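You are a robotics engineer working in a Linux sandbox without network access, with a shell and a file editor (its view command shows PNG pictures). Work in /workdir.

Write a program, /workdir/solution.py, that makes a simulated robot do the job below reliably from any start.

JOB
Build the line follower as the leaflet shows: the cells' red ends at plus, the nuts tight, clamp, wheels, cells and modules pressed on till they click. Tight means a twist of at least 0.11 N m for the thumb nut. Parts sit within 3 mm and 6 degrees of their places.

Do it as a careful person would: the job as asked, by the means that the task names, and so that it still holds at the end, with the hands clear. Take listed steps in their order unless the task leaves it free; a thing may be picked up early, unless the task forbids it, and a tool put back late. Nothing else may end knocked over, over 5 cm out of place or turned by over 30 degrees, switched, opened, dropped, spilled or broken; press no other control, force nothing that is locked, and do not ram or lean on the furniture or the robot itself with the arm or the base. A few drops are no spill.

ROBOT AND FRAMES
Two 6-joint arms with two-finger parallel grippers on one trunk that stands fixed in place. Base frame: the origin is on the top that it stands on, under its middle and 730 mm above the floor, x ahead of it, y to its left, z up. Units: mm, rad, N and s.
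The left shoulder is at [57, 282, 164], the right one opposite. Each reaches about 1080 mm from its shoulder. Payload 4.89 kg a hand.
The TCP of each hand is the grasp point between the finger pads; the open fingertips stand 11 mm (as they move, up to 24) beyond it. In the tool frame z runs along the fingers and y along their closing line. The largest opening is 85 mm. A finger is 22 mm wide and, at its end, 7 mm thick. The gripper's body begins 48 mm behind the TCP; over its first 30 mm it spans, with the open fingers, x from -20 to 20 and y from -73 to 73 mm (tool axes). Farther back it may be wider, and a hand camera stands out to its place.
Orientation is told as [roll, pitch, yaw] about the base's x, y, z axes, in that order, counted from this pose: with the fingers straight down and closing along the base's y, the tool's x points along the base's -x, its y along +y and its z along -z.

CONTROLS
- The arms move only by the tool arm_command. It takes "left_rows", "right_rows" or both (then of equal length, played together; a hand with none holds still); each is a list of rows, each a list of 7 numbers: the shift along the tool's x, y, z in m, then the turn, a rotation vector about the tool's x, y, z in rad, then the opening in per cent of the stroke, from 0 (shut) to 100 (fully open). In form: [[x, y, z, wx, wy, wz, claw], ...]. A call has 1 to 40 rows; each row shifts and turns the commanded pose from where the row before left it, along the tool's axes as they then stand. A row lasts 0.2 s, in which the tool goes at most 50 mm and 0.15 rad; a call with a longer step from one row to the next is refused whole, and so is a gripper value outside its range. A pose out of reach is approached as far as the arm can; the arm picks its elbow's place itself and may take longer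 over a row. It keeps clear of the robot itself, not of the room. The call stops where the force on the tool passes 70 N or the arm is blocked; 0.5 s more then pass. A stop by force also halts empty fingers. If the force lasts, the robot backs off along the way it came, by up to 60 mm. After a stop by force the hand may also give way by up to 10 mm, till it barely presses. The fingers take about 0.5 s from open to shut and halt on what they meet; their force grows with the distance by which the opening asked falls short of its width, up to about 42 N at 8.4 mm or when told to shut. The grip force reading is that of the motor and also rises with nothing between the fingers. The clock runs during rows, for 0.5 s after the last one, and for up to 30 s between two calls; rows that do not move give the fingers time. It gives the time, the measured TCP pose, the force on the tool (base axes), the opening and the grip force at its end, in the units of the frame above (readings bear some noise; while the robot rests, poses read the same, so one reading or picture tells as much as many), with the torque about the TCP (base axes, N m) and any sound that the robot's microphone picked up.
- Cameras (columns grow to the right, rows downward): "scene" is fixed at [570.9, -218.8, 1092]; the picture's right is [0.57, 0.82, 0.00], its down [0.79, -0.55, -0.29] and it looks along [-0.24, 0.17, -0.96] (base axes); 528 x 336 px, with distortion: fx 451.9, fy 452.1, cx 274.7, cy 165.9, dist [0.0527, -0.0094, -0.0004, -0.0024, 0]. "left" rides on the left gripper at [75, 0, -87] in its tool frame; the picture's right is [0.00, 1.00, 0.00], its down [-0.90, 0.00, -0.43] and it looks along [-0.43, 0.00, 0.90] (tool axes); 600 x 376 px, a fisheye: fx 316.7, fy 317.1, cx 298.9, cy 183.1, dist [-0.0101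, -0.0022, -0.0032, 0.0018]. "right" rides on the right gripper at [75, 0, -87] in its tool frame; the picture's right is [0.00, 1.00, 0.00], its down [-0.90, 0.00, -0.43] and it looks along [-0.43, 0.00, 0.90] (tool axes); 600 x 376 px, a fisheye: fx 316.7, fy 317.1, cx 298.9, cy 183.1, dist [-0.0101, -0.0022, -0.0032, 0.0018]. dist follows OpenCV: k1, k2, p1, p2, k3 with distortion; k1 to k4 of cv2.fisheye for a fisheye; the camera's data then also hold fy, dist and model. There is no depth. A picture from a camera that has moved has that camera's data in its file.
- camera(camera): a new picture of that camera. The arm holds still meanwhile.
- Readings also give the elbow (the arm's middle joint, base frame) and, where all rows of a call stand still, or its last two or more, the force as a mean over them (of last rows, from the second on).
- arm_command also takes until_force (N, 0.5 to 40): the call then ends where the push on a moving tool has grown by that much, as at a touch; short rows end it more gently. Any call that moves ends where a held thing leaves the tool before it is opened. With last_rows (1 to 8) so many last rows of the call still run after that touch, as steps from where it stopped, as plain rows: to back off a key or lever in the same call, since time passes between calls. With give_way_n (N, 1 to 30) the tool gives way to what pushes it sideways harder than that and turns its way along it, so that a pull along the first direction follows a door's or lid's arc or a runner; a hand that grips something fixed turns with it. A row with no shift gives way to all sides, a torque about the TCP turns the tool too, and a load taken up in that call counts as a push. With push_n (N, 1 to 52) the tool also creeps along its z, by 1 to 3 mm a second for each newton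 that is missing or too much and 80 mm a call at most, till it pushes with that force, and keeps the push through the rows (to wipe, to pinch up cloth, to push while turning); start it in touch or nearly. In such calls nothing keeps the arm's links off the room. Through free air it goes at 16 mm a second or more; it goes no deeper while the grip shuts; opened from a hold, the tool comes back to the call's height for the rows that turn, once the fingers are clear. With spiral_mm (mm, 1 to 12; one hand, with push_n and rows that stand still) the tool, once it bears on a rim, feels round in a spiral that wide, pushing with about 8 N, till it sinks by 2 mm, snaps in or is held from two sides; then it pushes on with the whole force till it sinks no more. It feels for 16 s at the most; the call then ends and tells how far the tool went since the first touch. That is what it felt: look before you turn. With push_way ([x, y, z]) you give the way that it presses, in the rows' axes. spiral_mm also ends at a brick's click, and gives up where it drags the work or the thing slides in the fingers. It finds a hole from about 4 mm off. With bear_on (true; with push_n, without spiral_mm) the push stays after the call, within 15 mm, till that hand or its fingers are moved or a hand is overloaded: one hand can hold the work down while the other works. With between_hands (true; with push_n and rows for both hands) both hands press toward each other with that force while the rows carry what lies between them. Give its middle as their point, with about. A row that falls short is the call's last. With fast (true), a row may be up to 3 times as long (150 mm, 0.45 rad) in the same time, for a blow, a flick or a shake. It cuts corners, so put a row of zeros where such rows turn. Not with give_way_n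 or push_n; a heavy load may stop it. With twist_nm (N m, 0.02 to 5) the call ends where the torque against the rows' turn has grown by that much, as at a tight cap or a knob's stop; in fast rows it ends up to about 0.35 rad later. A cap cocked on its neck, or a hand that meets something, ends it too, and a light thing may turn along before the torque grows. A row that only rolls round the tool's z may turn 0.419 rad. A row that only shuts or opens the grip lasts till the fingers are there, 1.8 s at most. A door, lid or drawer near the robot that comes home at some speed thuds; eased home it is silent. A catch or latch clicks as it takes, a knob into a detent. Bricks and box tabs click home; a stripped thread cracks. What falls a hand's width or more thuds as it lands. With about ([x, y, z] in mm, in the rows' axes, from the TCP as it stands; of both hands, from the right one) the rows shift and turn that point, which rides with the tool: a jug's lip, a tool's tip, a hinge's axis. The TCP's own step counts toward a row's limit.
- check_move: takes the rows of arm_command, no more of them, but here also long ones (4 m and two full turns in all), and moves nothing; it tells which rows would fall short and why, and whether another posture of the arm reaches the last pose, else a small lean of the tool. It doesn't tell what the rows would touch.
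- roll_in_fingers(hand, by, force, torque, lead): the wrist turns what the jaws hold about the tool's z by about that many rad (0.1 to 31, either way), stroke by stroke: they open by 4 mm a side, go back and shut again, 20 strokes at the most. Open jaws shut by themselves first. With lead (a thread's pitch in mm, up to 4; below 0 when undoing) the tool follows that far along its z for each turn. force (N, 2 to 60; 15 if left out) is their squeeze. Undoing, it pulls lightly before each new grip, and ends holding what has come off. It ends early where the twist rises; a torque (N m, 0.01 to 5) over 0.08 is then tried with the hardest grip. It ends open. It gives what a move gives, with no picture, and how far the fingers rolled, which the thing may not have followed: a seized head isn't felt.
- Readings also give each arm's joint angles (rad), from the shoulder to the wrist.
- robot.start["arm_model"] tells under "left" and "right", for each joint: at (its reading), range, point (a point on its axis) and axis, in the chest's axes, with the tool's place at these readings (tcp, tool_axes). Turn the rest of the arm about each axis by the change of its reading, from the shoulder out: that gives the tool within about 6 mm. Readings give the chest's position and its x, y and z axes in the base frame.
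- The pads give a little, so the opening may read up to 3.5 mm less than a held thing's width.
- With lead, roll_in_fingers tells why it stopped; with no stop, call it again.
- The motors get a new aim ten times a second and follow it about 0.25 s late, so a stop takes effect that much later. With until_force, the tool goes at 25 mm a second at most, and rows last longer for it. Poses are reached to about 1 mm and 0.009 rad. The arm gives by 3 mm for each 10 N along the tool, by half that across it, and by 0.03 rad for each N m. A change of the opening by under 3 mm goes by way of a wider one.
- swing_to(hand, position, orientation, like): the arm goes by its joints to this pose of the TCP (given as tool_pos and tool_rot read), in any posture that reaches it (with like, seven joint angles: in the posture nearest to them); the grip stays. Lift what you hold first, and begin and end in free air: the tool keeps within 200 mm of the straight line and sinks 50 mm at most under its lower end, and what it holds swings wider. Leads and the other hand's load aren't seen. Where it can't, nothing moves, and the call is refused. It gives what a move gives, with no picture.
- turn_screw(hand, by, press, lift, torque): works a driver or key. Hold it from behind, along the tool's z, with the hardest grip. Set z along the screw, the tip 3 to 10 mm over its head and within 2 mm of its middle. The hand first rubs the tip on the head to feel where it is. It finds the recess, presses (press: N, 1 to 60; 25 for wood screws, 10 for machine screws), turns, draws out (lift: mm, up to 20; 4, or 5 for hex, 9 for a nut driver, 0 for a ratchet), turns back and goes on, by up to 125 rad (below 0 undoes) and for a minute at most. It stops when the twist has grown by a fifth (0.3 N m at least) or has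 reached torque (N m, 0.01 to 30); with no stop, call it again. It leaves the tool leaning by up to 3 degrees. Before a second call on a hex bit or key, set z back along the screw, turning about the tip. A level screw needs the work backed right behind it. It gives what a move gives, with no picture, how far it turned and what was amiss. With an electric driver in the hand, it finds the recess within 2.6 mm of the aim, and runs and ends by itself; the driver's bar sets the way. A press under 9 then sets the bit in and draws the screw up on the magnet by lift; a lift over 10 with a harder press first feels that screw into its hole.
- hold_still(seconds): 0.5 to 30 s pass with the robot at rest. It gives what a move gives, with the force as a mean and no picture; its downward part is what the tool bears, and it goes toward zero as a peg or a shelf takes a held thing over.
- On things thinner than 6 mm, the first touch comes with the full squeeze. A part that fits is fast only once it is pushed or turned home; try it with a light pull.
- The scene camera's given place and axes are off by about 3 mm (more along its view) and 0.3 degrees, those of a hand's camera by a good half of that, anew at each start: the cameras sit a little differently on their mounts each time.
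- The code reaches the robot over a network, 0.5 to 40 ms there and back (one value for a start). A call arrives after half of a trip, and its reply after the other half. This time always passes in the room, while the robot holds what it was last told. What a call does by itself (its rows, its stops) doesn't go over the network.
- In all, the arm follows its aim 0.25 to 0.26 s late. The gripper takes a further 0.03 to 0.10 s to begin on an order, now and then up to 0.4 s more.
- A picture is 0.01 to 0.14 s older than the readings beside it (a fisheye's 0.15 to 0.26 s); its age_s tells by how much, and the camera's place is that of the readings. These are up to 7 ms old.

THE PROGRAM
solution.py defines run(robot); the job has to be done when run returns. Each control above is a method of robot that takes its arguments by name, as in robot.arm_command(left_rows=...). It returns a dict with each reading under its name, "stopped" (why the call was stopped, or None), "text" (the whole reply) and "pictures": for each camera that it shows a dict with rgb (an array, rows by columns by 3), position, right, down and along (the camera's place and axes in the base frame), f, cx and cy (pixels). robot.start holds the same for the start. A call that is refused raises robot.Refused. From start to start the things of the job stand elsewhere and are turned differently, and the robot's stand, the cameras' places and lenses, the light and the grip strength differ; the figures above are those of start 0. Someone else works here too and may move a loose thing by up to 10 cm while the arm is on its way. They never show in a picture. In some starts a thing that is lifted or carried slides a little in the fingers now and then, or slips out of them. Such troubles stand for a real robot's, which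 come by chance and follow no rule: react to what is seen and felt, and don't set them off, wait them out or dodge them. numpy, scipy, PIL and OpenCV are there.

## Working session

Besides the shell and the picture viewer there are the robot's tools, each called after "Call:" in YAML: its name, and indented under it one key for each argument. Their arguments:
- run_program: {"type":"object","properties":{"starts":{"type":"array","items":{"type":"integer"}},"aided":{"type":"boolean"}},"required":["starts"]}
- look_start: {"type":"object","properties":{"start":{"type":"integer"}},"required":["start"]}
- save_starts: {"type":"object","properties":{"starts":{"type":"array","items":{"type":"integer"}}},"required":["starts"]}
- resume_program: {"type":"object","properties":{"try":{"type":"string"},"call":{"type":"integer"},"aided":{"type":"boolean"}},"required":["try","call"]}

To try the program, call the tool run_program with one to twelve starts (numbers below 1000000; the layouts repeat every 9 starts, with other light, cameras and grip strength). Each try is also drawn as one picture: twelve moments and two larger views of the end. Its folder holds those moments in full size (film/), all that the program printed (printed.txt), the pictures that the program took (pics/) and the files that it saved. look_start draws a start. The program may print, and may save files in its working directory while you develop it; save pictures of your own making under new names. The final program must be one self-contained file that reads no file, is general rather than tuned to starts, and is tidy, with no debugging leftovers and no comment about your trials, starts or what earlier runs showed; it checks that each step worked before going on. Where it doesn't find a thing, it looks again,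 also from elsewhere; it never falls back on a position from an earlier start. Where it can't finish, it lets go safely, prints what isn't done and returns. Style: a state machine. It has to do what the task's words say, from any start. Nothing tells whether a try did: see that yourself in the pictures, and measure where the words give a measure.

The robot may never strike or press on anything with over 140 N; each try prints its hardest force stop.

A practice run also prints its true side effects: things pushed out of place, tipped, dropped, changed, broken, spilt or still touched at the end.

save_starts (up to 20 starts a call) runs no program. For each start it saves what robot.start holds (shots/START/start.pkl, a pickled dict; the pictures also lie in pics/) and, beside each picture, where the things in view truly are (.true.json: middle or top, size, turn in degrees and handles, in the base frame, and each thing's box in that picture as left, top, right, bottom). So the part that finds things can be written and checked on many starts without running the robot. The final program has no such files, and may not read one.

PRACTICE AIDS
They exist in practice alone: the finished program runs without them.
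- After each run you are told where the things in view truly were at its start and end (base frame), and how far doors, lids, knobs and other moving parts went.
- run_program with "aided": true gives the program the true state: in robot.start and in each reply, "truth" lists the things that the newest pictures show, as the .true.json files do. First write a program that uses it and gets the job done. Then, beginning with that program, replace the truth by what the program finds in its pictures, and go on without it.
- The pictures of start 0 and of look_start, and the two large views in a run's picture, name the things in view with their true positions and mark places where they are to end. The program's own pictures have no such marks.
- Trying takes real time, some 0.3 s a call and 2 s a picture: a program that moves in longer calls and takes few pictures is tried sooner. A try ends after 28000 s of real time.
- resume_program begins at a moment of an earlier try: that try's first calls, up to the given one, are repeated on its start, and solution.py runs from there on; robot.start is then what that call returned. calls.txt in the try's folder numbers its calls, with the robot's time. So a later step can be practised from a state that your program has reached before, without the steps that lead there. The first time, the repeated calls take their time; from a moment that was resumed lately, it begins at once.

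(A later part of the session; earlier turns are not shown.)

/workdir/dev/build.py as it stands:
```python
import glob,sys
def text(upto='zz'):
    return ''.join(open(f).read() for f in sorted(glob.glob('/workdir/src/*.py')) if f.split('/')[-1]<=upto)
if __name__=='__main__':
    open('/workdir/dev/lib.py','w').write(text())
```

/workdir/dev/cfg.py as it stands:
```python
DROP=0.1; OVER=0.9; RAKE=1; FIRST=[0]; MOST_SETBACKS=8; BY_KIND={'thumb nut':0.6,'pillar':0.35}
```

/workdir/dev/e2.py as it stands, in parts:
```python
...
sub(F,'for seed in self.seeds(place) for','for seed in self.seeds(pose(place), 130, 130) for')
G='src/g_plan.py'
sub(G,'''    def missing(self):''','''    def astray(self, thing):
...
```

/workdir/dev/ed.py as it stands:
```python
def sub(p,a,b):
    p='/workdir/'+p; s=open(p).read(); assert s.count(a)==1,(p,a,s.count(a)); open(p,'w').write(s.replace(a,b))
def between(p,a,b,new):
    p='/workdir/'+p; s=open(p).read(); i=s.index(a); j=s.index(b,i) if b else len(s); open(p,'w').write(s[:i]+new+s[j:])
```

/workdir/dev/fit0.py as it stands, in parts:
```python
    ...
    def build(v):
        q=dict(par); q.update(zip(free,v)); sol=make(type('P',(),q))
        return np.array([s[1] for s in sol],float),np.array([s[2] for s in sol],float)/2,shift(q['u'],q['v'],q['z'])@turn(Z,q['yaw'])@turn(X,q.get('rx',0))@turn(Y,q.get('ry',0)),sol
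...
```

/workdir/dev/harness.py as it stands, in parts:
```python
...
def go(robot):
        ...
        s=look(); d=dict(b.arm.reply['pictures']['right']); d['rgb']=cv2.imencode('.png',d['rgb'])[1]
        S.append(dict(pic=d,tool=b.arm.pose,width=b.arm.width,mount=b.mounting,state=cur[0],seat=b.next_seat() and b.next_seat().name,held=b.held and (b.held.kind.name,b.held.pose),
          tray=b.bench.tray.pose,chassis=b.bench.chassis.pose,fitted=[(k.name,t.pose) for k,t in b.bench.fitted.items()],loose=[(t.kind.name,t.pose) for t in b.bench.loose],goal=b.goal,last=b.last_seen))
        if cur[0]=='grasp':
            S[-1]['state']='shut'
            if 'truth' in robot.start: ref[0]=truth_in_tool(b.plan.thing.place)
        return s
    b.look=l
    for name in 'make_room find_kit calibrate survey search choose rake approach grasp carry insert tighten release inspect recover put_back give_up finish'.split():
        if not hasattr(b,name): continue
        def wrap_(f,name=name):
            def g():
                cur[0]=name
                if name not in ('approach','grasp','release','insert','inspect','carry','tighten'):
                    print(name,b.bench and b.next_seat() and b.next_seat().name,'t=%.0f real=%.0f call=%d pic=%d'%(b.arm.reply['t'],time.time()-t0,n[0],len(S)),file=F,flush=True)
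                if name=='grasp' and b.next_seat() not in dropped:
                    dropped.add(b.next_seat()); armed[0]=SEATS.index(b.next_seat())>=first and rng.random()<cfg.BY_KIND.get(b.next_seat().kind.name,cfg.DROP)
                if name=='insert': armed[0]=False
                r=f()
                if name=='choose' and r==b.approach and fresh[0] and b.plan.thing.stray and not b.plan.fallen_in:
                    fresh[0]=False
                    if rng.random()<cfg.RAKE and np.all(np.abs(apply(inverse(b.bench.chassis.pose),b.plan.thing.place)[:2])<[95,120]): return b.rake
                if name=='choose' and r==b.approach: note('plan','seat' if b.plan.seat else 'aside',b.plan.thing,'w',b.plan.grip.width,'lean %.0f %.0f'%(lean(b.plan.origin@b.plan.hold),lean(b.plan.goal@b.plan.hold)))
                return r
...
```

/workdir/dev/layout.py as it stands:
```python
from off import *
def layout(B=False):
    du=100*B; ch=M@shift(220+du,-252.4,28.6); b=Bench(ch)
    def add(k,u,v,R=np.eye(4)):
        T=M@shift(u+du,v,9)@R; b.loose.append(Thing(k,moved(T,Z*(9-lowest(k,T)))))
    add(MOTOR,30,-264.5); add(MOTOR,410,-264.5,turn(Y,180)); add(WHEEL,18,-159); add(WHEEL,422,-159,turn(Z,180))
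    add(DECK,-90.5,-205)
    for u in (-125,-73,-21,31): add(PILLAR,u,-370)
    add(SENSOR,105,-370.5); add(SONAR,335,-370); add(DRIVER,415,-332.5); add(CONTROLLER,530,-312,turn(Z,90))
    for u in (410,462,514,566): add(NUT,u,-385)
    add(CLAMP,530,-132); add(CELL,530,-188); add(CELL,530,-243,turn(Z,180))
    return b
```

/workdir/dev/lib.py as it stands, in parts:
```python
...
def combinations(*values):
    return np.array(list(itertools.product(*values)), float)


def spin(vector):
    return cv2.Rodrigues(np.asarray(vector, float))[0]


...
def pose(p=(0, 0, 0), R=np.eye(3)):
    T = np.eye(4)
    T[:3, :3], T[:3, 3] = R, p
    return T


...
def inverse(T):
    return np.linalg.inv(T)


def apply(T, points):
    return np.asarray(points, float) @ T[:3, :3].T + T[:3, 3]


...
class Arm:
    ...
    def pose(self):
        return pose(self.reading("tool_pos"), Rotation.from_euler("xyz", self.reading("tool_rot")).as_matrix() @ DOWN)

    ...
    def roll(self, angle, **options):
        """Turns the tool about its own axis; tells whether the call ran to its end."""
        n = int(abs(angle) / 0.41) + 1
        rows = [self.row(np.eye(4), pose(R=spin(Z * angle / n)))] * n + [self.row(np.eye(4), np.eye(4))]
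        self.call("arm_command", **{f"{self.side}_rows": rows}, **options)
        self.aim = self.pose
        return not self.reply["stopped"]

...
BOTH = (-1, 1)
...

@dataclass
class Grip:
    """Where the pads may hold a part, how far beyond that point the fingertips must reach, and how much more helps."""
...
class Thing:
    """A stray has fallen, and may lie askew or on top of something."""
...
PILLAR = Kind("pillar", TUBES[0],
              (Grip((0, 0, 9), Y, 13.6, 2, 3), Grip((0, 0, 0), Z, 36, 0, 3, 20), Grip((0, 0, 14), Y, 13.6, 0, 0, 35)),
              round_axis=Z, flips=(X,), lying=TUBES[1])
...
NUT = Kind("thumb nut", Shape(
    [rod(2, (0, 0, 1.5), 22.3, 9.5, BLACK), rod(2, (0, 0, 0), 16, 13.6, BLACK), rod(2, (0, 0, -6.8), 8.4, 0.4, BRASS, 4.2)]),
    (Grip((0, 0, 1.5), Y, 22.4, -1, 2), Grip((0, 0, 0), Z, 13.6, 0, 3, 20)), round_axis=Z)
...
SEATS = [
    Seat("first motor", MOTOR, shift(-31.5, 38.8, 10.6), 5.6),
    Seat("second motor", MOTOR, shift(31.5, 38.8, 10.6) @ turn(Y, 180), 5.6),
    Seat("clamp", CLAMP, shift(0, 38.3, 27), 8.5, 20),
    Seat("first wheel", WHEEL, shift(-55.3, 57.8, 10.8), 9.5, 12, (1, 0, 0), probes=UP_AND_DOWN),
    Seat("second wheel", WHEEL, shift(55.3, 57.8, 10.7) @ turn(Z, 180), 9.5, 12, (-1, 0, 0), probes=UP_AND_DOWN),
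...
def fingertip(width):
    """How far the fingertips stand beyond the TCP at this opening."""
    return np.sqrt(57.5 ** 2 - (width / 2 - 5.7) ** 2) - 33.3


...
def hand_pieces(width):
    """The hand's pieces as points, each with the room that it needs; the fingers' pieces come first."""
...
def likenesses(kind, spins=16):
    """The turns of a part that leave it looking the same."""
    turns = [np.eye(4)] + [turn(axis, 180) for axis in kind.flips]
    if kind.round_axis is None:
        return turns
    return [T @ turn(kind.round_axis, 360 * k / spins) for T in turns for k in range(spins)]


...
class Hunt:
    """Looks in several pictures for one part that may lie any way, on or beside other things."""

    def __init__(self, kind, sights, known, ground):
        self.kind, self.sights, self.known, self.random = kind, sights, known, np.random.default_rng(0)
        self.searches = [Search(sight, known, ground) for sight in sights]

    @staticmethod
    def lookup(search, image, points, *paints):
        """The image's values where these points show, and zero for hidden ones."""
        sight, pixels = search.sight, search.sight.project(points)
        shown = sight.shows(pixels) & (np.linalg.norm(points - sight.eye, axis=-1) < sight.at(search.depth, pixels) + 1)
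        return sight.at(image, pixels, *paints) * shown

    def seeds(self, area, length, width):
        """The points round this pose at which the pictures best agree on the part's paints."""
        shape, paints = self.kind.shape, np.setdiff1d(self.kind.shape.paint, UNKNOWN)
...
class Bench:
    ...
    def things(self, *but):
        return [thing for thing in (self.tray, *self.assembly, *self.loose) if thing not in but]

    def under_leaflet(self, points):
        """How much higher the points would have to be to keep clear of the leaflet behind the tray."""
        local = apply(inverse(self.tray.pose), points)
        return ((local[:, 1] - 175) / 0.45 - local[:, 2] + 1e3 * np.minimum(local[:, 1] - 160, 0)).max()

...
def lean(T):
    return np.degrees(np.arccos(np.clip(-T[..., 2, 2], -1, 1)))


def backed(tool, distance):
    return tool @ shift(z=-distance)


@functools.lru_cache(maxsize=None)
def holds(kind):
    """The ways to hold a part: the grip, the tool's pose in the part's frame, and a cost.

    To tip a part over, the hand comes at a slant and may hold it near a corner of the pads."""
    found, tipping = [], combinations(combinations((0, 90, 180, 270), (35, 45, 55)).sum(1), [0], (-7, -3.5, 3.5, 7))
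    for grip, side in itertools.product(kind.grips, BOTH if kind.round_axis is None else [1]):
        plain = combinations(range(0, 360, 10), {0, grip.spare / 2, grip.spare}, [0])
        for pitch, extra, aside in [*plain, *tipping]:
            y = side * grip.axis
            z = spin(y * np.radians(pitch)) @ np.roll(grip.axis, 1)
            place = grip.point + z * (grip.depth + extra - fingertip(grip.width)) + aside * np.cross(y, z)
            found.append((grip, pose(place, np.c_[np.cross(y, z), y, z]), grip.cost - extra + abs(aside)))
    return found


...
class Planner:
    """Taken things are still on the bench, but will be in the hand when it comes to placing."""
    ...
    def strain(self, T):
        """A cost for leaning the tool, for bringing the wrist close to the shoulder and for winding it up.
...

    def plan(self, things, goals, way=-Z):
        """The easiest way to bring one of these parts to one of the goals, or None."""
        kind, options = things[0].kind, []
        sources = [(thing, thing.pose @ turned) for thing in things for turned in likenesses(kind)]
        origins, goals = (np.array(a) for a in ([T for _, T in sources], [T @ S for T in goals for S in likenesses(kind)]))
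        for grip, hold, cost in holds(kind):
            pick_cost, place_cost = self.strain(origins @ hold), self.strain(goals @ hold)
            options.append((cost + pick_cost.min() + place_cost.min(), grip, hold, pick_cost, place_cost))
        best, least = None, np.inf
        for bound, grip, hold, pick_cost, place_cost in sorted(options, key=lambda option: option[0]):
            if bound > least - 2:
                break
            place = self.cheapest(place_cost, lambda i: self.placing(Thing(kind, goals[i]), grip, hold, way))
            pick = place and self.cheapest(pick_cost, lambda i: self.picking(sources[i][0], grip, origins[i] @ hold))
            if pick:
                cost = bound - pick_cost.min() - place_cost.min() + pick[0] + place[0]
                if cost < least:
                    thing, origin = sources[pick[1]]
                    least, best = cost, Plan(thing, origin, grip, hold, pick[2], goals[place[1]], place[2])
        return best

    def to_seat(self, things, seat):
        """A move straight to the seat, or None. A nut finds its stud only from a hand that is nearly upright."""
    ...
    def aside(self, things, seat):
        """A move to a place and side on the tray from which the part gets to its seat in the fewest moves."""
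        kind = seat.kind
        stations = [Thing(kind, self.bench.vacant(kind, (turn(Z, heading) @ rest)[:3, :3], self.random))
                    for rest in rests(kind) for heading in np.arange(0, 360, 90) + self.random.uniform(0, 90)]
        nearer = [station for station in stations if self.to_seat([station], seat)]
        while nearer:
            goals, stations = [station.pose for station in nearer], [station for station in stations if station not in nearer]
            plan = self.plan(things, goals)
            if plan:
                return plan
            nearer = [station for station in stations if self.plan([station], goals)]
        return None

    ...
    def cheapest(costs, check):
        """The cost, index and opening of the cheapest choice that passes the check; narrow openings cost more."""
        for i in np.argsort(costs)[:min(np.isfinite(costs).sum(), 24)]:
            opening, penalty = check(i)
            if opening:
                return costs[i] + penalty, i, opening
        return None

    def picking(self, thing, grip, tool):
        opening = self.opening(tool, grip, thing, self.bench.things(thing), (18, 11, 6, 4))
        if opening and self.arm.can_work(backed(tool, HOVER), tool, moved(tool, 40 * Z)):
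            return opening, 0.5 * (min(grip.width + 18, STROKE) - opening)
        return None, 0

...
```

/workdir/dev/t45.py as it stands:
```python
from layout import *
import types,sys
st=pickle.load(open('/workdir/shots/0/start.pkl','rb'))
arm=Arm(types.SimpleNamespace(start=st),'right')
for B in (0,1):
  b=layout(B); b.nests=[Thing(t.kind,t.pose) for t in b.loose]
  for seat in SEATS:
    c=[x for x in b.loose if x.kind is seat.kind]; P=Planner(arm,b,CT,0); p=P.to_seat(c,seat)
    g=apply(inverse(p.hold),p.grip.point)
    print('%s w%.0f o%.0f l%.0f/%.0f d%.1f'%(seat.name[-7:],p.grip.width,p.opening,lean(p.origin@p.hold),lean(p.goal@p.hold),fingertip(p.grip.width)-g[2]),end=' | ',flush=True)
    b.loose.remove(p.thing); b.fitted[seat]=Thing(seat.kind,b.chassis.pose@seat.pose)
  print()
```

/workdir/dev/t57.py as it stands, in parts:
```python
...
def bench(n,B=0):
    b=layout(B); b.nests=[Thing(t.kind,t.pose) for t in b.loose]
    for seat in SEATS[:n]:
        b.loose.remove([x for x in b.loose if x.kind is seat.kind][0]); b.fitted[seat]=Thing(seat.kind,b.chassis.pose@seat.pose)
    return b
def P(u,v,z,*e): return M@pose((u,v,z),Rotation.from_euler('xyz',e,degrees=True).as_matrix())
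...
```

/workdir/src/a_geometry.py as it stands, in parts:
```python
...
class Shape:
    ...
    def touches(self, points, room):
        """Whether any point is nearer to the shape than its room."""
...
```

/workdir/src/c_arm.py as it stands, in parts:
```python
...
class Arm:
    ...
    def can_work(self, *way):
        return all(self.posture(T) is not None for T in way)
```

```bash
cd /workdir; cat solution.py | head -5; cp dev/solution_v1.py solution.py; ls runs/035_start64; ls /tmp/*.txt /tmp/src_before_rake 2>&1 | head; cd dev; for s in 63 64 68 66 74 67; do echo "== $s"; grep -v "hunt\|seeds" ../runs/035_start$s/log.txt | grep -A400 DROP | grep "DROP\|found\|rake\|!!\|aside" | grep -v "slipped out" | cut -c1-190; done | head -230
```

```text
import sys; sys.path.insert(0,'/workdir/dev')
import harness
def run(robot): harness.go(robot)
calls.txt
film.png
log.txt
printed.txt
solution.py
/tmp/t45_a.txt
/tmp/t45_after.txt
/tmp/t45_b.txt
/tmp/t45_before.txt

/tmp/src_before_rake:
a_geometry.py
b_camera.py
c_arm.py
d_kit.py
== 63
  DROP wheel 7 12 [-77.5 57.4 26.7]
!! carry: the arm did not get there
  found wheel(18.5 -159.4 36.9 | -0 3 -1)
  DROP pillar 20 29 [-2.6 57.1 113.3]
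  found pillar(205.4 -123.1 15.6 | 90 0 -168)
  plan aside pillar(205.4 -123.1 15.4 | -1 90 101) w 13.6 lean 0 0
  found pillar(99.4 -263.2 15.3 | 90 -0 42)
  DROP pillar 19 21 [45.7 -65.7 104.3]
  found pillar(293.3 -320.2 26.5 | 0 0 -50)
rake pillar 4 t=701 real=1185 call=368 pic=87
    rake touch [0.5 -0.6 0.1 0.2 -0.2 -0.3] [0.6 -0.9 -0.1]
    raked pillar(293.3 -320.2 26.7 | 0 0 -28) [16.6 36.7 -0.4 0.2 -0.2 -0.3] [15.3 37.0 0.0] [0.4 0.2 0.2] None
  found pillar(317.2 -313.6 15.5 | -179 -90 -160)
  DROP thumb nut 3 21 [213.6 -74.4 49.7]
  found thumb nut(474.0 -337.5 20.6 | -90 0 -1)
  plan aside thumb nut(474.0 -337.5 19.7 | 176 90 -95) w 22.4 lean 50 40
  found thumb nut(109.1 -264.6 16.4 | -0 -0 144)
  DROP thumb nut 10 16 [-32.7 -66.6 96.1]
  found thumb nut(222.7 -373.5 16.3 | 0 -0 51)
  DROP controller 17 20 [167.9 -30.3 60.3]
  found controller(481.5 -298.5 20.7 | 0 0 77)
!! The line follower is built.
== 64
  DROP cell 23 30 [13.6 -51.9 97.9]
  found cell(252.7 -283.1 52.2 | 0 -0 6)
rake cell 2 t=340 real=544 call=208 pic=50
    rake touch [0.0 -0.4 -1.0 -0.1 0.1 -0.0] [-0.2 -0.2 -0.3]
    raked cell(252.7 -283.1 52.2 | 0 -0 6) [28.4 27.7 -2.4 -0.1 0.1 -0.0] [28.3 28.3 0.0] [0.8 0.6 0.8] None
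  found cell(278.3 -281.4 36.8 | -21 38 5)
  DROP pillar 14 16 [-27.3 -66.4 105.2]
  found pillar(188.5 -291.7 53.5 | 26 -66 51)
rake pillar 3 t=580 real=917 call=311 pic=73
    rake touch [-0.7 -1.3 -1.2 -0.2 -0.0 -0.1] [-0.5 -0.8 0.0]
    raked pillar(188.5 -291.7 53.5 | -26 66 -129) [-28.3 -29.6 -1.7 -0.2 -0.0 -0.1] [-28.3 -28.3 0.0] [0.4 0.8 0.3] None
  found pillar(187.0 -291.7 53.8 | -74 19 173)
  DROP thumb nut 16 18 [-34.9 82.8 91.3]
  found thumb nut(138.0 -141.7 16.7 | 0 -0 77)
rake thumb nut 1 t=840 real=1339 call=422 pic=97
    rake touch [-0.3 -1.0 0.6 0.0 0.3 0.1] [-0.4 -0.2 0.4]
    raked thumb nut(138.0 -141.7 15.9 | 0 0 -36) [-16.4 -37.3 -0.2 -0.1 0.1 -0.2] [-15.3 -37.0 0.0] [0.5 -0.5 -0.5] None
  found thumb nut(138.1 -141.5 16.7 | 0 -0 -50)
  DROP thumb nut 14 18 [33.4 -66.6 94.2]
  found thumb nut(254.6 -318.6 79.9 | 0 0 1)
  DROP thumb nut 14 19 [35.4 82.3 95.0]
  found thumb nut(283.5 -152.0 17.0 | -180 0 87)
rake thumb nut 3 t=1312 real=2267 call=599 pic=122
    rake touch [0.2 0.4 0.4 0.0 -0.2 0.0] [-0.6 -0.3 1.2]
    raked thumb nut(283.5 -152.0 15.7 | -180 0 87) [36.6 15.1 -0.4 0.0 -0.2 0.0] [37.0 15.3 0.0] [-0.2 -0.7 0.7] None
  found thumb nut(282.6 -151.9 16.7 | 180 0 -16)
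rake thumb nut 3 t=1374 real=2394 call=614 pic=126
    rake touch [-0.8 -0.1 0.3 0.1 -0.1 0.1] [-0.5 0.2 0.4]
    raked thumb nut(282.6 -151.9 15.7 | 180 0 -16) [35.8 14.8 -0.4 0.1 -0.1 0.1] [37.0 15.3 0.0] [0.0 -0.3 0.4] None
  found thumb nut(281.6 -151.7 16.9 | 180 0 -17)
rake thumb nut 3 t=1435 real=2552 call=629 pic=130
    rake touch [0.3 0.4 0.5 -0.2 0.0 -0.2] [-0.3 -0.5 0.1]
    raked thumb nut(281.6 -151.7 15.7 | 180 0 -17) [37.5 15.2 -0.9 -0.2 0.0 -0.2] [37.0 15.3 0.0] [0.8 0.3 0.7] None
  found thumb nut(281.5 -152.6 17.1 | -180 -0 140)
rake thumb nut 3 t=1497 real=2677 call=644 pic=134
    rake touch [0.2 -0.2 0.2 -0.0 -0.2 -0.2] [-0.5 1.1 0.8]
    raked thumb nut(281.5 -152.6 15.7 | -180 -0 140) [38.0 15.4 -0.9 -0.0 -0.2 -0.2] [37.0 15.3 0.0] [0.0 -0.6 -0.5] None
  found thumb nut(280.7 -151.6 17.1 | -180 0 130)
rake thumb nut 3 t=1559 real=2803 call=659 pic=138
    rake touch [0.7 0.2 1.2 0.1 0.2 -0.3] [0.1 -0.1 1.3]
    raked thumb nut(280.7 -151.6 15.7 | -180 0 130) [37.2 15.6 0.4 0.0 0.2 -0.3] [37.0 15.3 0.0] [-0.1 0.1 0.1] None
  found thumb nut(280.7 -151.4 16.6 | -180 -0 130)
rake thumb nut 3 t=1620 real=2970 call=674 pic=142
    rake touch [0.8 0.7 1.3 -0.2 -0.1 -0.0] [1.2 -0.3 1.1]
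    raked thumb nut(280.7 -151.4 15.7 | -180 -0 130) [37.5 15.0 0.2 -0.2 -0.1 -0.0] [37.0 15.3 0.0] [0.6 -0.1 0.5] None
  found thumb nut(280.4 -151.4 16.7 | -180 -0 -123)
rake thumb nut 3 t=1682 real=3100 call=689 pic=146
    rake touch [-0.2 0.2 1.2 -0.1 0.3 -0.2] [0.4 0.0 1.6]
    raked thumb nut(280.4 -151.4 15.7 | -180 -0 -123) [37.5 15.0 0.9 -0.1 0.3 -0.2] [37.0 15.3 0.0] [-0.3 -0.3 -0.1] None
  found thumb nut(280.2 -151.3 17.3 | 180 -0 -107)
rake thumb nut 3 t=1743 real=3212 call=704 pic=150
    rake touch [0.1 -0.2 1.2 -0.1 -0.1 -0.0] [0.2 0.6 0.9]
    raked thumb nut(280.2 -151.3 15.7 | 180 -0 -107) [38.3 15.2 -0.9 -0.1 -0.1 -0.0] [37.0 15.3 0.0] [0.4 0.3 0.6] None
  found thumb nut(279.3 -150.9 16.8 | -180 -0 -177)
rake thumb nut 3 t=1805 real=3338 call=719 pic=154
    rake touch [0.0 -0.2 2.0 -0.3 0.1 0.0] [-1.0 0.0 2.1]
    raked thumb nut(279.3 -150.9 15.7 | -180 -0 -177) [36.0 15.6 1.9 -0.2 0.1 0.0] [37.0 15.3 0.0] [0.0 -0.4 0.0] None
  found thumb nut(279.4 -150.7 16.9 | -180 -0 -168)
rake thumb nut 3 t=1866 real=3439 call=734 pic=158
    rake touch [-0.1 0.1 2.2 -0.1 -0.0 0.0] [-0.6 -0.1 0.1]
    raked thumb nut(279.4 -150.7 15.7 | -180 -0 -168) [36.6 14.6 1.5 -0.1 -0.0 0.0] [37.0 15.3 0.0] [-0.4 -0.6 0.4] None
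  found thumb nut(279.8 -150.8 17.2 | -180 -0 164)
rake thumb nut 3 t=1926 real=3534 call=749 pic=162
    rake touch [1.1 1.1 2.1 -0.0 0.1 0.1] [0.0 0.4 0.7]
    raked thumb nut(279.8 -150.8 15.7 | -180 -0 164) [38.4 14.7 1.2 -0.0 0.1 0.1] [37.0 15.3 0.0] [-0.8 0.3 0.9] None
  found thumb nut(279.4 -150.4 16.9 | -180 0 135)
rake thumb nut 3 t=1988 real=3639 call=764 pic=166
    rake touch [1.5 0.5 1.9 0.0 0.1 0.1] [0.1 0.3 1.4]
    raked thumb nut(279.4 -150.4 15.7 | -180 0 135) [38.5 15.3 1.7 0.0 0.1 0.1] [37.0 15.3 0.0] [-0.3 1.0 0.1] None
  found thumb nut(279.1 -150.6 17.1 | -180 -0 140)
rake thumb nut 3 t=2049 real=3765 call=779 pic=170
    rake touch [1.0 0.4 1.9 -0.0 -0.0 -0.0] [-1.4 -0.1 0.8]
    raked thumb nut(279.1 -150.6 15.7 | -180 -0 140) [37.2 16.0 2.2 -0.0 -0.0 -0.0] [37.0 15.3 0.0] [-0.5 0.6 0.1] None
  found thumb nut(279.2 -150.6 17.2 | -180 0 130)
rake thumb nut 3 t=2109 real=3869 call=794 pic=174
    rake touch [0.0 0.3 2.4 0.3 -0.2 0.1] [0.1 -0.9 -0.2]
    raked thumb nut(279.2 -150.6 15.7 | -180 0 130) [37.3 15.6 0.6 0.2 -0.1 -0.3] [37.0 15.3 0.0] [-1.0 -0.4 0.1] None
  found thumb nut(279.5 -150.9 17.0 | -180 -0 130)
rake thumb nut 3 t=2170 real=3975 call=809 pic=178
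    rake touch [1.1 1.4 2.2 0.0 0.1 -0.0] [0.6 -0.3 -0.2]
    raked thumb nut(279.5 -150.9 15.7 | -180 -0 130) [38.3 15.9 2.1 0.0 0.1 -0.0] [37.0 15.3 0.0] [0.2 0.1 0.9] None
  found thumb nut(279.7 -150.8 16.8 | 180 0 130)
rake thumb nut 3 t=2231 real=4082 call=824 pic=182
    rake touch [0.7 -0.3 2.2 0.2 0.2 -0.1] [-0.8 0.2 0.5]
    raked thumb nut(279.7 -150.8 15.7 | 180 0 130) [37.0 15.4 1.5 0.2 0.2 -0.1] [37.0 15.3 0.0] [0.5 0.0 0.0] None
  found thumb nut(279.7 -150.9 17.3 | -180 -0 135)
rake thumb nut 3 t=2292 real=4182 call=839 pic=186
    rake touch [-0.4 0.6 1.2 -0.4 -0.0 -0.4] [0.1 -0.4 0.5]
    raked thumb nut(279.7 -150.9 15.7 | -180 -0 135) [37.8 16.0 0.6 -0.4 -0.0 -0.4] [37.0 15.3 0.0] [0.0 0.0 -0.2] None
  found thumb nut(279.3 -150.9 17.0 | -180 0 33)
rake thumb nut 3 t=2353 real=4292 call=854 pic=190
    rake touch [0.4 0.4 1.1 -0.1 -0.1 -0.0] [0.2 -0.6 0.9]
    raked thumb nut(279.3 -150.9 15.7 | -180 0 33) [37.4 15.8 0.3 -0.1 -0.1 -0.0] [37.0 15.3 0.0] [-1.0 0.4 0.8] None
  found thumb nut(279.4 -150.8 17.3 | -180 -0 140)
rake thumb nut 3 t=2414 real=4405 call=869 pic=194
    rake touch [0.0 1.1 1.8 -0.1 -0.1 0.0] [0.3 0.1 1.2]
    raked thumb nut(279.4 -150.8 15.7 | -180 -0 140) [37.4 15.7 1.7 -0.1 -0.1 0.0] [37.0 15.3 0.0] [-0.2 0.2 0.0] None
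  found thumb nut(278.8 -150.8 17.2 | -180 -0 154)
rake thumb nut 3 t=2475 real=4524 call=884 pic=198
    rake touch [1.2 -0.4 1.9 0.1 -0.1 0.1] [-0.7 -0.2 1.2]
    raked thumb nut(278.8 -150.8 15.7 | -180 -0 154) [38.0 14.7 0.1 0.1 -0.1 0.1] [37.0 15.3 0.0] [-0.9 -0.2 0.0] None
  found thumb nut(279.1 -150.3 17.2 | 180 0 -11)
rake thumb nut 3 t=2536 real=4640 call=899 pic=202
    rake touch [0.7 0.1 2.2 0.0 -0.2 -0.4] [0.7 -0.7 -0.3]
    raked thumb nut(279.1 -150.3 15.7 | 180 0 -11) [36.8 15.8 0.3 -0.0 -0.1 0.1] [37.0 15.3 0.0] [0.3 1.3 -0.5] None
  found thumb nut(279.0 -150.5 16.9 | -180 -0 130)
rake thumb nut 3 t=2597 real=4762 call=914 pic=206
    rake touch [1.3 0.8 2.1 -0.2 0.3 0.0] [-1.1 0.8 0.1]
    raked thumb nut(279.0 -150.5 15.7 | -180 -0 130) [38.1 15.6 1.4 -0.2 0.3 0.0] [37.0 15.3 0.0] [0.2 0.4 -0.4] None
  found thumb nut(278.8 -150.4 17.0 | 180 -0 -106)
rake thumb nut 3 t=2658 real=4870 call=929 pic=210
    rake touch [1.3 1.0 2.0 -0.0 0.0 -0.0] [-0.3 -1.0 0.5]
    raked thumb nut(278.8 -150.4 15.7 | 180 -0 -106) [37.8 16.9 0.1 -0.0 0.0 -0.0] [37.0 15.3 0.0] [-0.9 -0.9 -0.4] None
  found thumb nut(278.9 -150.3 17.1 | -180 -0 -159)
rake thumb nut 3 t=2719 real=4992 call=944 pic=214
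    rake touch [0.9 -1.1 2.0 -0.1 -0.1 0.0] [-0.1 -0.8 -0.6]
    raked thumb nut(278.9 -150.3 15.7 | -180 -0 -159) [36.3 14.9 0.2 -0.1 -0.1 0.0] [37.0 15.3 0.0] [0.1 -0.8 0.9] None
  found thumb nut(279.0 -150.4 17.0 | -180 -0 130)
!! Not done: thumb nut 3, thumb nut 4, sonar, motor driver, controller
== 68
  DROP pillar 16 18 [33.7 83.0 107.9]
  found pillar(339.1 -133.0 26.6 | -0 0 -81)
rake pillar 2 t=403 real=659 call=245 pic=58
    rake touch [0.2 -0.4 0.5 0.1 -0.2 0.0] [-0.5 0.5 0.0]
    raked pillar(339.1 -133.0 26.6 | 0 -0 76) [15.2 35.6 -0.9 0.1 -0.2 0.0] [15.3 37.0 0.0] [0.5 0.3 -0.3] None
  found pillar(362.3 -123.8 15.5 | -0 90 -159)
  plan aside pillar(362.3 -123.8 15.3 | 180 90 -159) w 13.6 lean 0 0
  found pillar(431.3 -293.4 15.1 | 90 0 42)
  DROP thumb nut 13 18 [-34.6 82.2 93.5]
  found thumb nut(285.7 -170.9 80.0 | 0 0 0)
  DROP thumb nut 10 17 [55.4 -69.9 94.2]
  found thumb nut(410.9 -297.2 16.4 | 180 -0 -79)
rake thumb nut 2 t=946 real=1606 call=463 pic=102
    rake touch [0.1 -0.4 0.8 -0.1 -0.2 -0.0] [0.7 1.2 0.4]
    raked thumb nut(410.9 -297.2 15.3 | -180 0 101) [15.3 37.0 -0.4 -0.1 -0.2 -0.0] [15.3 37.0 0.0] [0.4 0.2 0.7] None
  found thumb nut(429.3 -291.1 20.5 | 90 -0 -67)
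  plan aside thumb nut(429.3 -291.1 19.6 | -0 -90 24) w 22.4 lean 0 0
  found thumb nut(219.6 -304.1 20.0 | 90 0 -142)
  plan aside thumb nut(219.6 -304.1 19.6 | -1 90 127) w 22.4 lean 50 40
  found thumb nut(196.8 -224.3 16.2 | -0 -0 106)
  DROP thumb nut 16 18 [34.4 82.2 93.1]
  found thumb nut(354.2 -170.9 80.1 | 0 -0 -0)
  DROP thumb nut 14 21 [-13.9 -69.9 102.3]
  found thumb nut(301.3 -299.8 44.3 | -90 0 -18)
rake thumb nut 4 t=1545 real=2628 call=680 pic=141
!! rake: there is no way to reach the thumb nut
  found thumb nut(302.6 -299.9 40.7 | 15 5 34)
rake thumb nut 4 t=1596 real=2770 call=690 pic=146
!! rake: there is no way to reach the thumb nut
  found None
!! survey: not every thumb nut was found
  found None
!! survey: not every thumb nut was found
  found None
!! survey: not every thumb nut was found
  found None
!! survey: not every thumb nut was found
  found None
!! survey: not every thumb nut was found
  found None
!! survey: not every thumb nut was found
!! Not done: thumb nut 4, sonar, motor driver, controller
== 66
  DROP line sensor 7 10 [3.3 -89.3 49.4]
  found line sensor(221.3 -370.2 15.6 | 180 0 -2)
rake line sensor t=257 real=433 call=160 pic=42
    rake touch [-0.3 -0.4 -0.2 -0.2 -0.0 -0.0] [-0.2 -1.2 0.5]
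    raked line sensor(221.3 -370.2 15.4 | 180 0 -2) [-28.3 -29.3 1.3 -0.0 -0.3 -0.0] [-28.3 -28.3 0.0] [-0.3 -0.6 6.3] None
  found line sensor(220.9 -370.1 15.7 | 180 0 -2)
  plan aside line sensor(220.9 -370.1 15.4 | 180 0 -2) w 56 lean 0 0
  found line sensor(320.7 -293.6 15.8 | -180 0 -93)
  plan aside line sensor(320.7 -293.6 15.4 | -180 0 -93) w 56 lean 45 45
  found line sensor(100.0 -273.8 21.6 | -90 0 -9)
  DROP pillar 14 16 [-34.8 83.3 107.8]
  found pillar(169.3 -137.9 15.8 | 90 0 42)
rake pillar 1 t=651 real=1140 call=319 pic=79
    rake touch [0.5 -0.8 -0.4 -0.1 -0.1 0.1] [-0.2 1.0 0.8]
    raked pillar(169.3 -137.9 15.6 | 180 90 -48) [-28.3 -28.9 -1.8 -0.1 -0.2 -0.4] [-28.3 -28.3 0.0] [1.1 0.3 0.2] None
  found pillar(162.5 -143.1 15.8 | -1 90 -60)
  plan aside pillar(162.5 -143.1 15.6 | 179 90 -60) w 13.6 lean 0 0
  found pillar(101.7 -263.5 15.9 | 90 -0 42)
  DROP pillar 13 16 [-28.8 -67.5 106.9]
  found pillar(186.8 -319.6 46.2 | 0 0 1)
  DROP thumb nut 18 21 [33.4 85.1 91.4]
  found thumb nut(203.6 -73.0 7.9 | -180 0 -74)
rake thumb nut 3 t=1357 real=2391 call=624 pic=131
!! rake: there is no way to reach the thumb nut
  found None
!! survey: not every thumb nut was found
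  found thumb nut(203.3 -73.1 7.7 | 180 -0 58)
rake thumb nut 3 t=1487 real=2636 call=658 pic=148
!! rake: there is no way to reach the thumb nut
  found None
!! survey: not every thumb nut was found
  found thumb nut(203.2 -72.6 7.5 | 180 -0 175)
rake thumb nut 3 t=1620 real=2912 call=692 pic=165
!! rake: there is no way to reach the thumb nut
  found None
!! survey: not every thumb nut was found
  found None
!! survey: not every thumb nut was found
  found thumb nut(203.3 -72.9 8.1 | -180 0 11)
rake thumb nut 3 t=1824 real=3239 call=750 pic=194
!! rake: there is no way to reach the thumb nut
!! Not done: thumb nut 3, thumb nut 4, sonar, motor driver, controller
== 74
```

```bash
cd /workdir/dev; export OMP_NUM_THREADS=1; ls /tmp/src_before_rake; cp /tmp/src_before_rake/{f_search,g_plan,h_job}.py ../src/; grep -n "2.5:" ../src/h_job.py; python - <<'E'
from ed import *
sub('dev/harness.py',"search choose rake approach grasp","search choose approach grasp")
between('dev/harness.py',"                if name=='choose' and r==b.approach and fresh[0]","                if name=='choose' and r==b.approach: note","")
between('src/g_plan.py','def holds(kind):','@dataclass\nclass Plan','''def holds(kind, scant):
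    """The ways to hold a part: the grip, the tool's pose in the part's frame, and a cost.

    To tip a part over, the hand comes at a slant and may hold it near a corner of the pads. Scant holds, by the
    edges of the pads, serve only to lift a part out of a narrow place."""
    found, tipping = [], combinations(combinations((0, 90, 180, 270), (35, 45, 55)).sum(1), [0], (-7, -3.5, 3.5, 7))
    by_edges = combinations(range(0, 360, 10), (0, -1.5), (-9, -6, -3, 3, 6, 9))
    for grip, side in itertools.product(kind.grips, BOTH if kind.round_axis is None else [1]):
        plain = combinations(range(0, 360, 10), {0, grip.spare / 2, grip.spare}, [0])
        for pitch, extra, aside in by_edges if scant else [*plain, *tipping]:
            y = side * grip.axis
            z = spin(y * np.radians(pitch)) @ np.roll(grip.axis, 1)
            place = grip.point + z * (grip.depth + extra - fingertip(grip.width)) + aside * np.cross(y, z)
            found.append((grip, pose(place, np.c_[np.cross(y, z), y, z]), grip.cost - extra + abs(aside)))
    return found


''')
sub('src/g_plan.py','def plan(self, things, goals, way=-Z):','def plan(self, things, goals, way=-Z, scant=False):')
sub('src/g_plan.py','in holds(kind):','in holds(kind, scant):')
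between('src/g_plan.py','        nearer = [station for station in stations if self.to_seat','    @staticmethod\n    def cheapest(','''        nearer, useful = [station for station in stations if self.to_seat([station], seat)], []
        while nearer:
            goals, stations = [station.pose for station in nearer], [station for station in stations if station not in nearer]
            plan, useful = self.plan(things, goals), useful + goals
            if plan:
                return plan
            nearer = [station for station in stations if self.plan([station], goals)]
        return self.plan(things, useful, scant=True) if useful else None

''')
import build; open('/workdir/dev/lib.py','w').write(build.text())
E
cat > t59.py <<'E'
exec(open('t57.py').read().split('for n,B,k,T in cases')[0])
cases=cases[2:7]+[(15,0,NUT,P(283.5,-152,16,180,0,87)),(15,0,NUT,P(279,-150.4,16,180,0,87)),(15,0,NUT,P(203.3,-73,7,180,0,87)),(11,1,PILLAR,P(329.5,-318.2,35.4,0,90,-10))]
for n,B,k,T in cases:
    b=bench(n,B); th=Thing(k,T,True); b.loose.append(th); t=time.time()
    Pl=Planner(arm,b,CT,1,[th]); p=Pl.to_seat([th],SEATS[n]) or Pl.aside([th],SEATS[n])
    print(k.name,np.round(apply(inverse(b.chassis.pose),th.place)),p and ('seat' if p.seat else 'aside',p.grip.width,p.opening,'lean %.0f/%.0f'%(lean(p.origin@p.hold),lean(p.goal@p.hold)),np.round(apply(inverse(p.hold),p.grip.point)-Z*fingertip(p.grip.width),1)),'%.0fs'%(time.time()-t),flush=True)
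E
timeout 560 python t59.py
```

```text
a_geometry.py
b_camera.py
c_arm.py
d_kit.py
e_vision.py
f_search.py
g_plan.py
h_job.py
174:            if abs(lowest(thing.kind, thing.pose) - bench.ground) < 2.5:
230:        if not -3.5 < arm.width - plan.grip.width < 2.5:
thumb nut [37. 16. 29.] ('aside', 22.4, 26.4, 'lean 45/45', array([7., 0., 1.])) 7s
thumb nut [68. 19. -8.] ('aside', 13.6, 31.6, 'lean 23/0', array([7., 0., 0.])) 8s
thumb nut [-59.  22. -13.] None 26s
thumb nut [-65.  21. -13.] ('aside', 22.4, 33.4, 'lean 10/10', array([-9. ,  0. ,  2.5])) 17s
thumb nut [ 50. -63. -13.] None 21s
thumb nut [ 64. 100. -13.] None 22s
thumb nut [ 59. 102. -13.] None 22s
thumb nut [-17. 179. -22.] None 23s
pillar [ 10. -66.   7.] None 26s
```

```bash
cd /workdir/dev; export OMP_NUM_THREADS=1; cat > t60.py <<'E'
exec(open('t57.py').read().split('for n,B,k,T in cases')[0])
import collections
def why(Pl,tool,width,things):
    out=[]
    for i,(pts,room) in enumerate(hand_pieces(round(width,1))):
        p=apply(tool,pts); r=np.full(len(p),room)
        if Pl.bench.under_leaflet(p)>=0: out.append((i//2 if i<10 else i-5,'leaflet'))
        if (p[:,2]-r).min()<=0: out.append((i//2 if i<10 else i-5,'table'))
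        for t in things:
            if t.kind.shape.touches(apply(inverse(t.pose),p),r): out.append((i//2 if i<10 else i-5,t.kind.name))
    return tuple(sorted(set(out)))
for n,B,k,T in [(15,0,NUT,P(283.5,-152,16,180,0,87)),(15,0,NUT,P(203.3,-73,7,180,0,87))]:
    b=bench(n,B); th=Thing(k,T,True); b.loose.append(th); Pl=Planner(arm,b,CT,1,[th]); res=[]
    for grip,hold,cost in holds(k,False)+holds(k,True)[::3]:
        for S in likenesses(k):
            tool=T@S@hold
            if lean(tool)<57: res.append((why(Pl,tool,grip.width+4,b.things(th)),round(lean(tool))))
    c=collections.Counter(r for r,_ in res)
    print(len(res)); 
    for r in sorted(c,key=len)[:8]: print(r,c[r],sorted({l for x,l in res if x==r}))
E
timeout 560 python t60.py
```

```text
1616
() 21 [0, 10, 20]
((0, 'tray'),) 22 [10, 20, 30, 35, 40, 45]
((2, 'wheel'),) 14 [0, 10]
((1, 'tray'),) 3 [20]
((8, 'leaflet'),) 11 [10, 20]
((0, 'wheel'),) 7 [20, 30, 35, 40]
((2, 'top deck'),) 3 [0, 10]
((6, 'leaflet'),) 2 [30]
1616
((0, 'leaflet'), (1, 'leaflet'), (6, 'thumb nut')) 2 [30]
((0, 'leaflet'), (1, 'leaflet'), (2, 'leaflet')) 1 [10]
((0, 'leaflet'), (1, 'leaflet'), (2, 'leaflet'), (8, 'leaflet')) 4 [20]
((0, 'leaflet'), (0, 'table'), (1, 'leaflet'), (6, 'thumb nut')) 1 [30]
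((0, 'leaflet'), (0, 'tray'), (1, 'leaflet'), (8, 'leaflet')) 2 [10, 20]
((0, 'leaflet'), (0, 'table'), (1, 'leaflet'), (2, 'leaflet'), (8, 'leaflet')) 1 [20]
((0, 'leaflet'), (0, 'table'), (1, 'leaflet'), (6, 'thumb nut'), (6, 'top deck')) 1 [30]
((0, 'leaflet'), (1, 'leaflet'), (6, 'thumb nut'), (6, 'top deck'), (7, 'thumb nut')) 1 [35]
```

```bash
cd /workdir/dev; export OMP_NUM_THREADS=1; cat > t61.py <<'E'
exec(open('t60.py').read().split('for n,B,k,T in [(15')[0])
n,B,k,T=15,0,NUT,P(283.5,-152,16,180,0,87)
b=bench(n,B); th=Thing(k,T,True); b.loose.append(th); Pl=Planner(arm,b,CT,1,[th])
for grip,hold,cost in holds(k,False)+holds(k,True):
    for S in likenesses(k):
        tool=T@S@hold
        if lean(tool)<57 and not why(Pl,tool,grip.width+4,b.things(th)):
            print(cost,round(lean(tool)),'%.0f'%Pl.strain(tool),why(Pl,tool,grip.width,b.things(th)),[why(Pl,backed(tool,d),grip.width+4,b.things()) for d in (0,12,30)],arm.can_work(backed(tool,HOVER),tool),Pl.picking(th,grip,tool))
pl=Pl.plan
def plan(things,goals,*a,**kw):
    r=pl(things,goals,*a,**kw); print('plan',things[0] is th,round(things[0].pose[2,2]),[round(g[2,2]) for g in goals],bool(r)); return r
Pl.plan=plan; Pl.aside([th],SEATS[n])
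E
timeout 560 python t61.py | awk 'NR<=12 || /^plan/' | cut -c1-150 | uniq -c
```

```text
      1 0.0 20 9 () [(), (), ()] True (40.4, 0.0)
      1 0.0 20 11 () [(), (), ()] True (40.4, 0.0)
      1 -1.0 20 7 () [(), (), ()] True (40.4, 0.0)
      1 9.0 0 4 () [(), (), ()] True (40.4, 0.0)
      1 9.0 0 3 () [(), (), ()] True (40.4, 0.0)
      1 10.5 0 2 () [(), (), ()] True (40.4, 0.0)
      1 10.5 0 6 () [(), (), ()] True (40.4, 0.0)
      1 9.0 10 4 () [(), (), ()] True (28.4, 6.0)
      1 9.0 10 4 () [(), (), ()] True (40.4, 0.0)
      1 9.0 10 2 () [(), (), ()] True (40.4, 0.0)
      1 9.0 10 5 () [(), (), ()] True (40.4, 0.0)
      1 6.0 10 4 () [(), (), ()] True (28.4, 6.0)
      4 plan False 1 [1] True
      4 plan False -1 [1] False
      1 plan False 0 [1] False
      2 plan False 0 [1] True
      1 plan False 0 [1] False
      1 plan True -1 [1, 1, 1, 1] False
      4 plan False -1 [1, 1, 1, 1] False
      1 plan False 0 [1, 1, 1, 1] False
      2 plan False 0 [1, 1, 1, 1] True
      1 plan False 0 [1, 1, 1, 1] False
      1 plan True -1 [0, 0] False
      4 plan False -1 [0, 0] False
      2 plan False 0 [0, 0] True
      1 plan True -1 [0, 0] False
      4 plan False -1 [0, 0] True
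      1 plan True -1 [-1, -1, -1, -1] True
```

```bash
cd /workdir/dev; export OMP_NUM_THREADS=1; python t45.py > /tmp/t45_b.txt; diff /tmp/t45_a.txt /tmp/t45_b.txt && echo same; echo "DROP=0.12; OVER=0.6; FIRST=[0]; MOST_SETBACKS=8; BY_KIND={'thumb nut':0.5,'pillar':0.3}" > cfg.py; python final.py stub
```

```text
same
```

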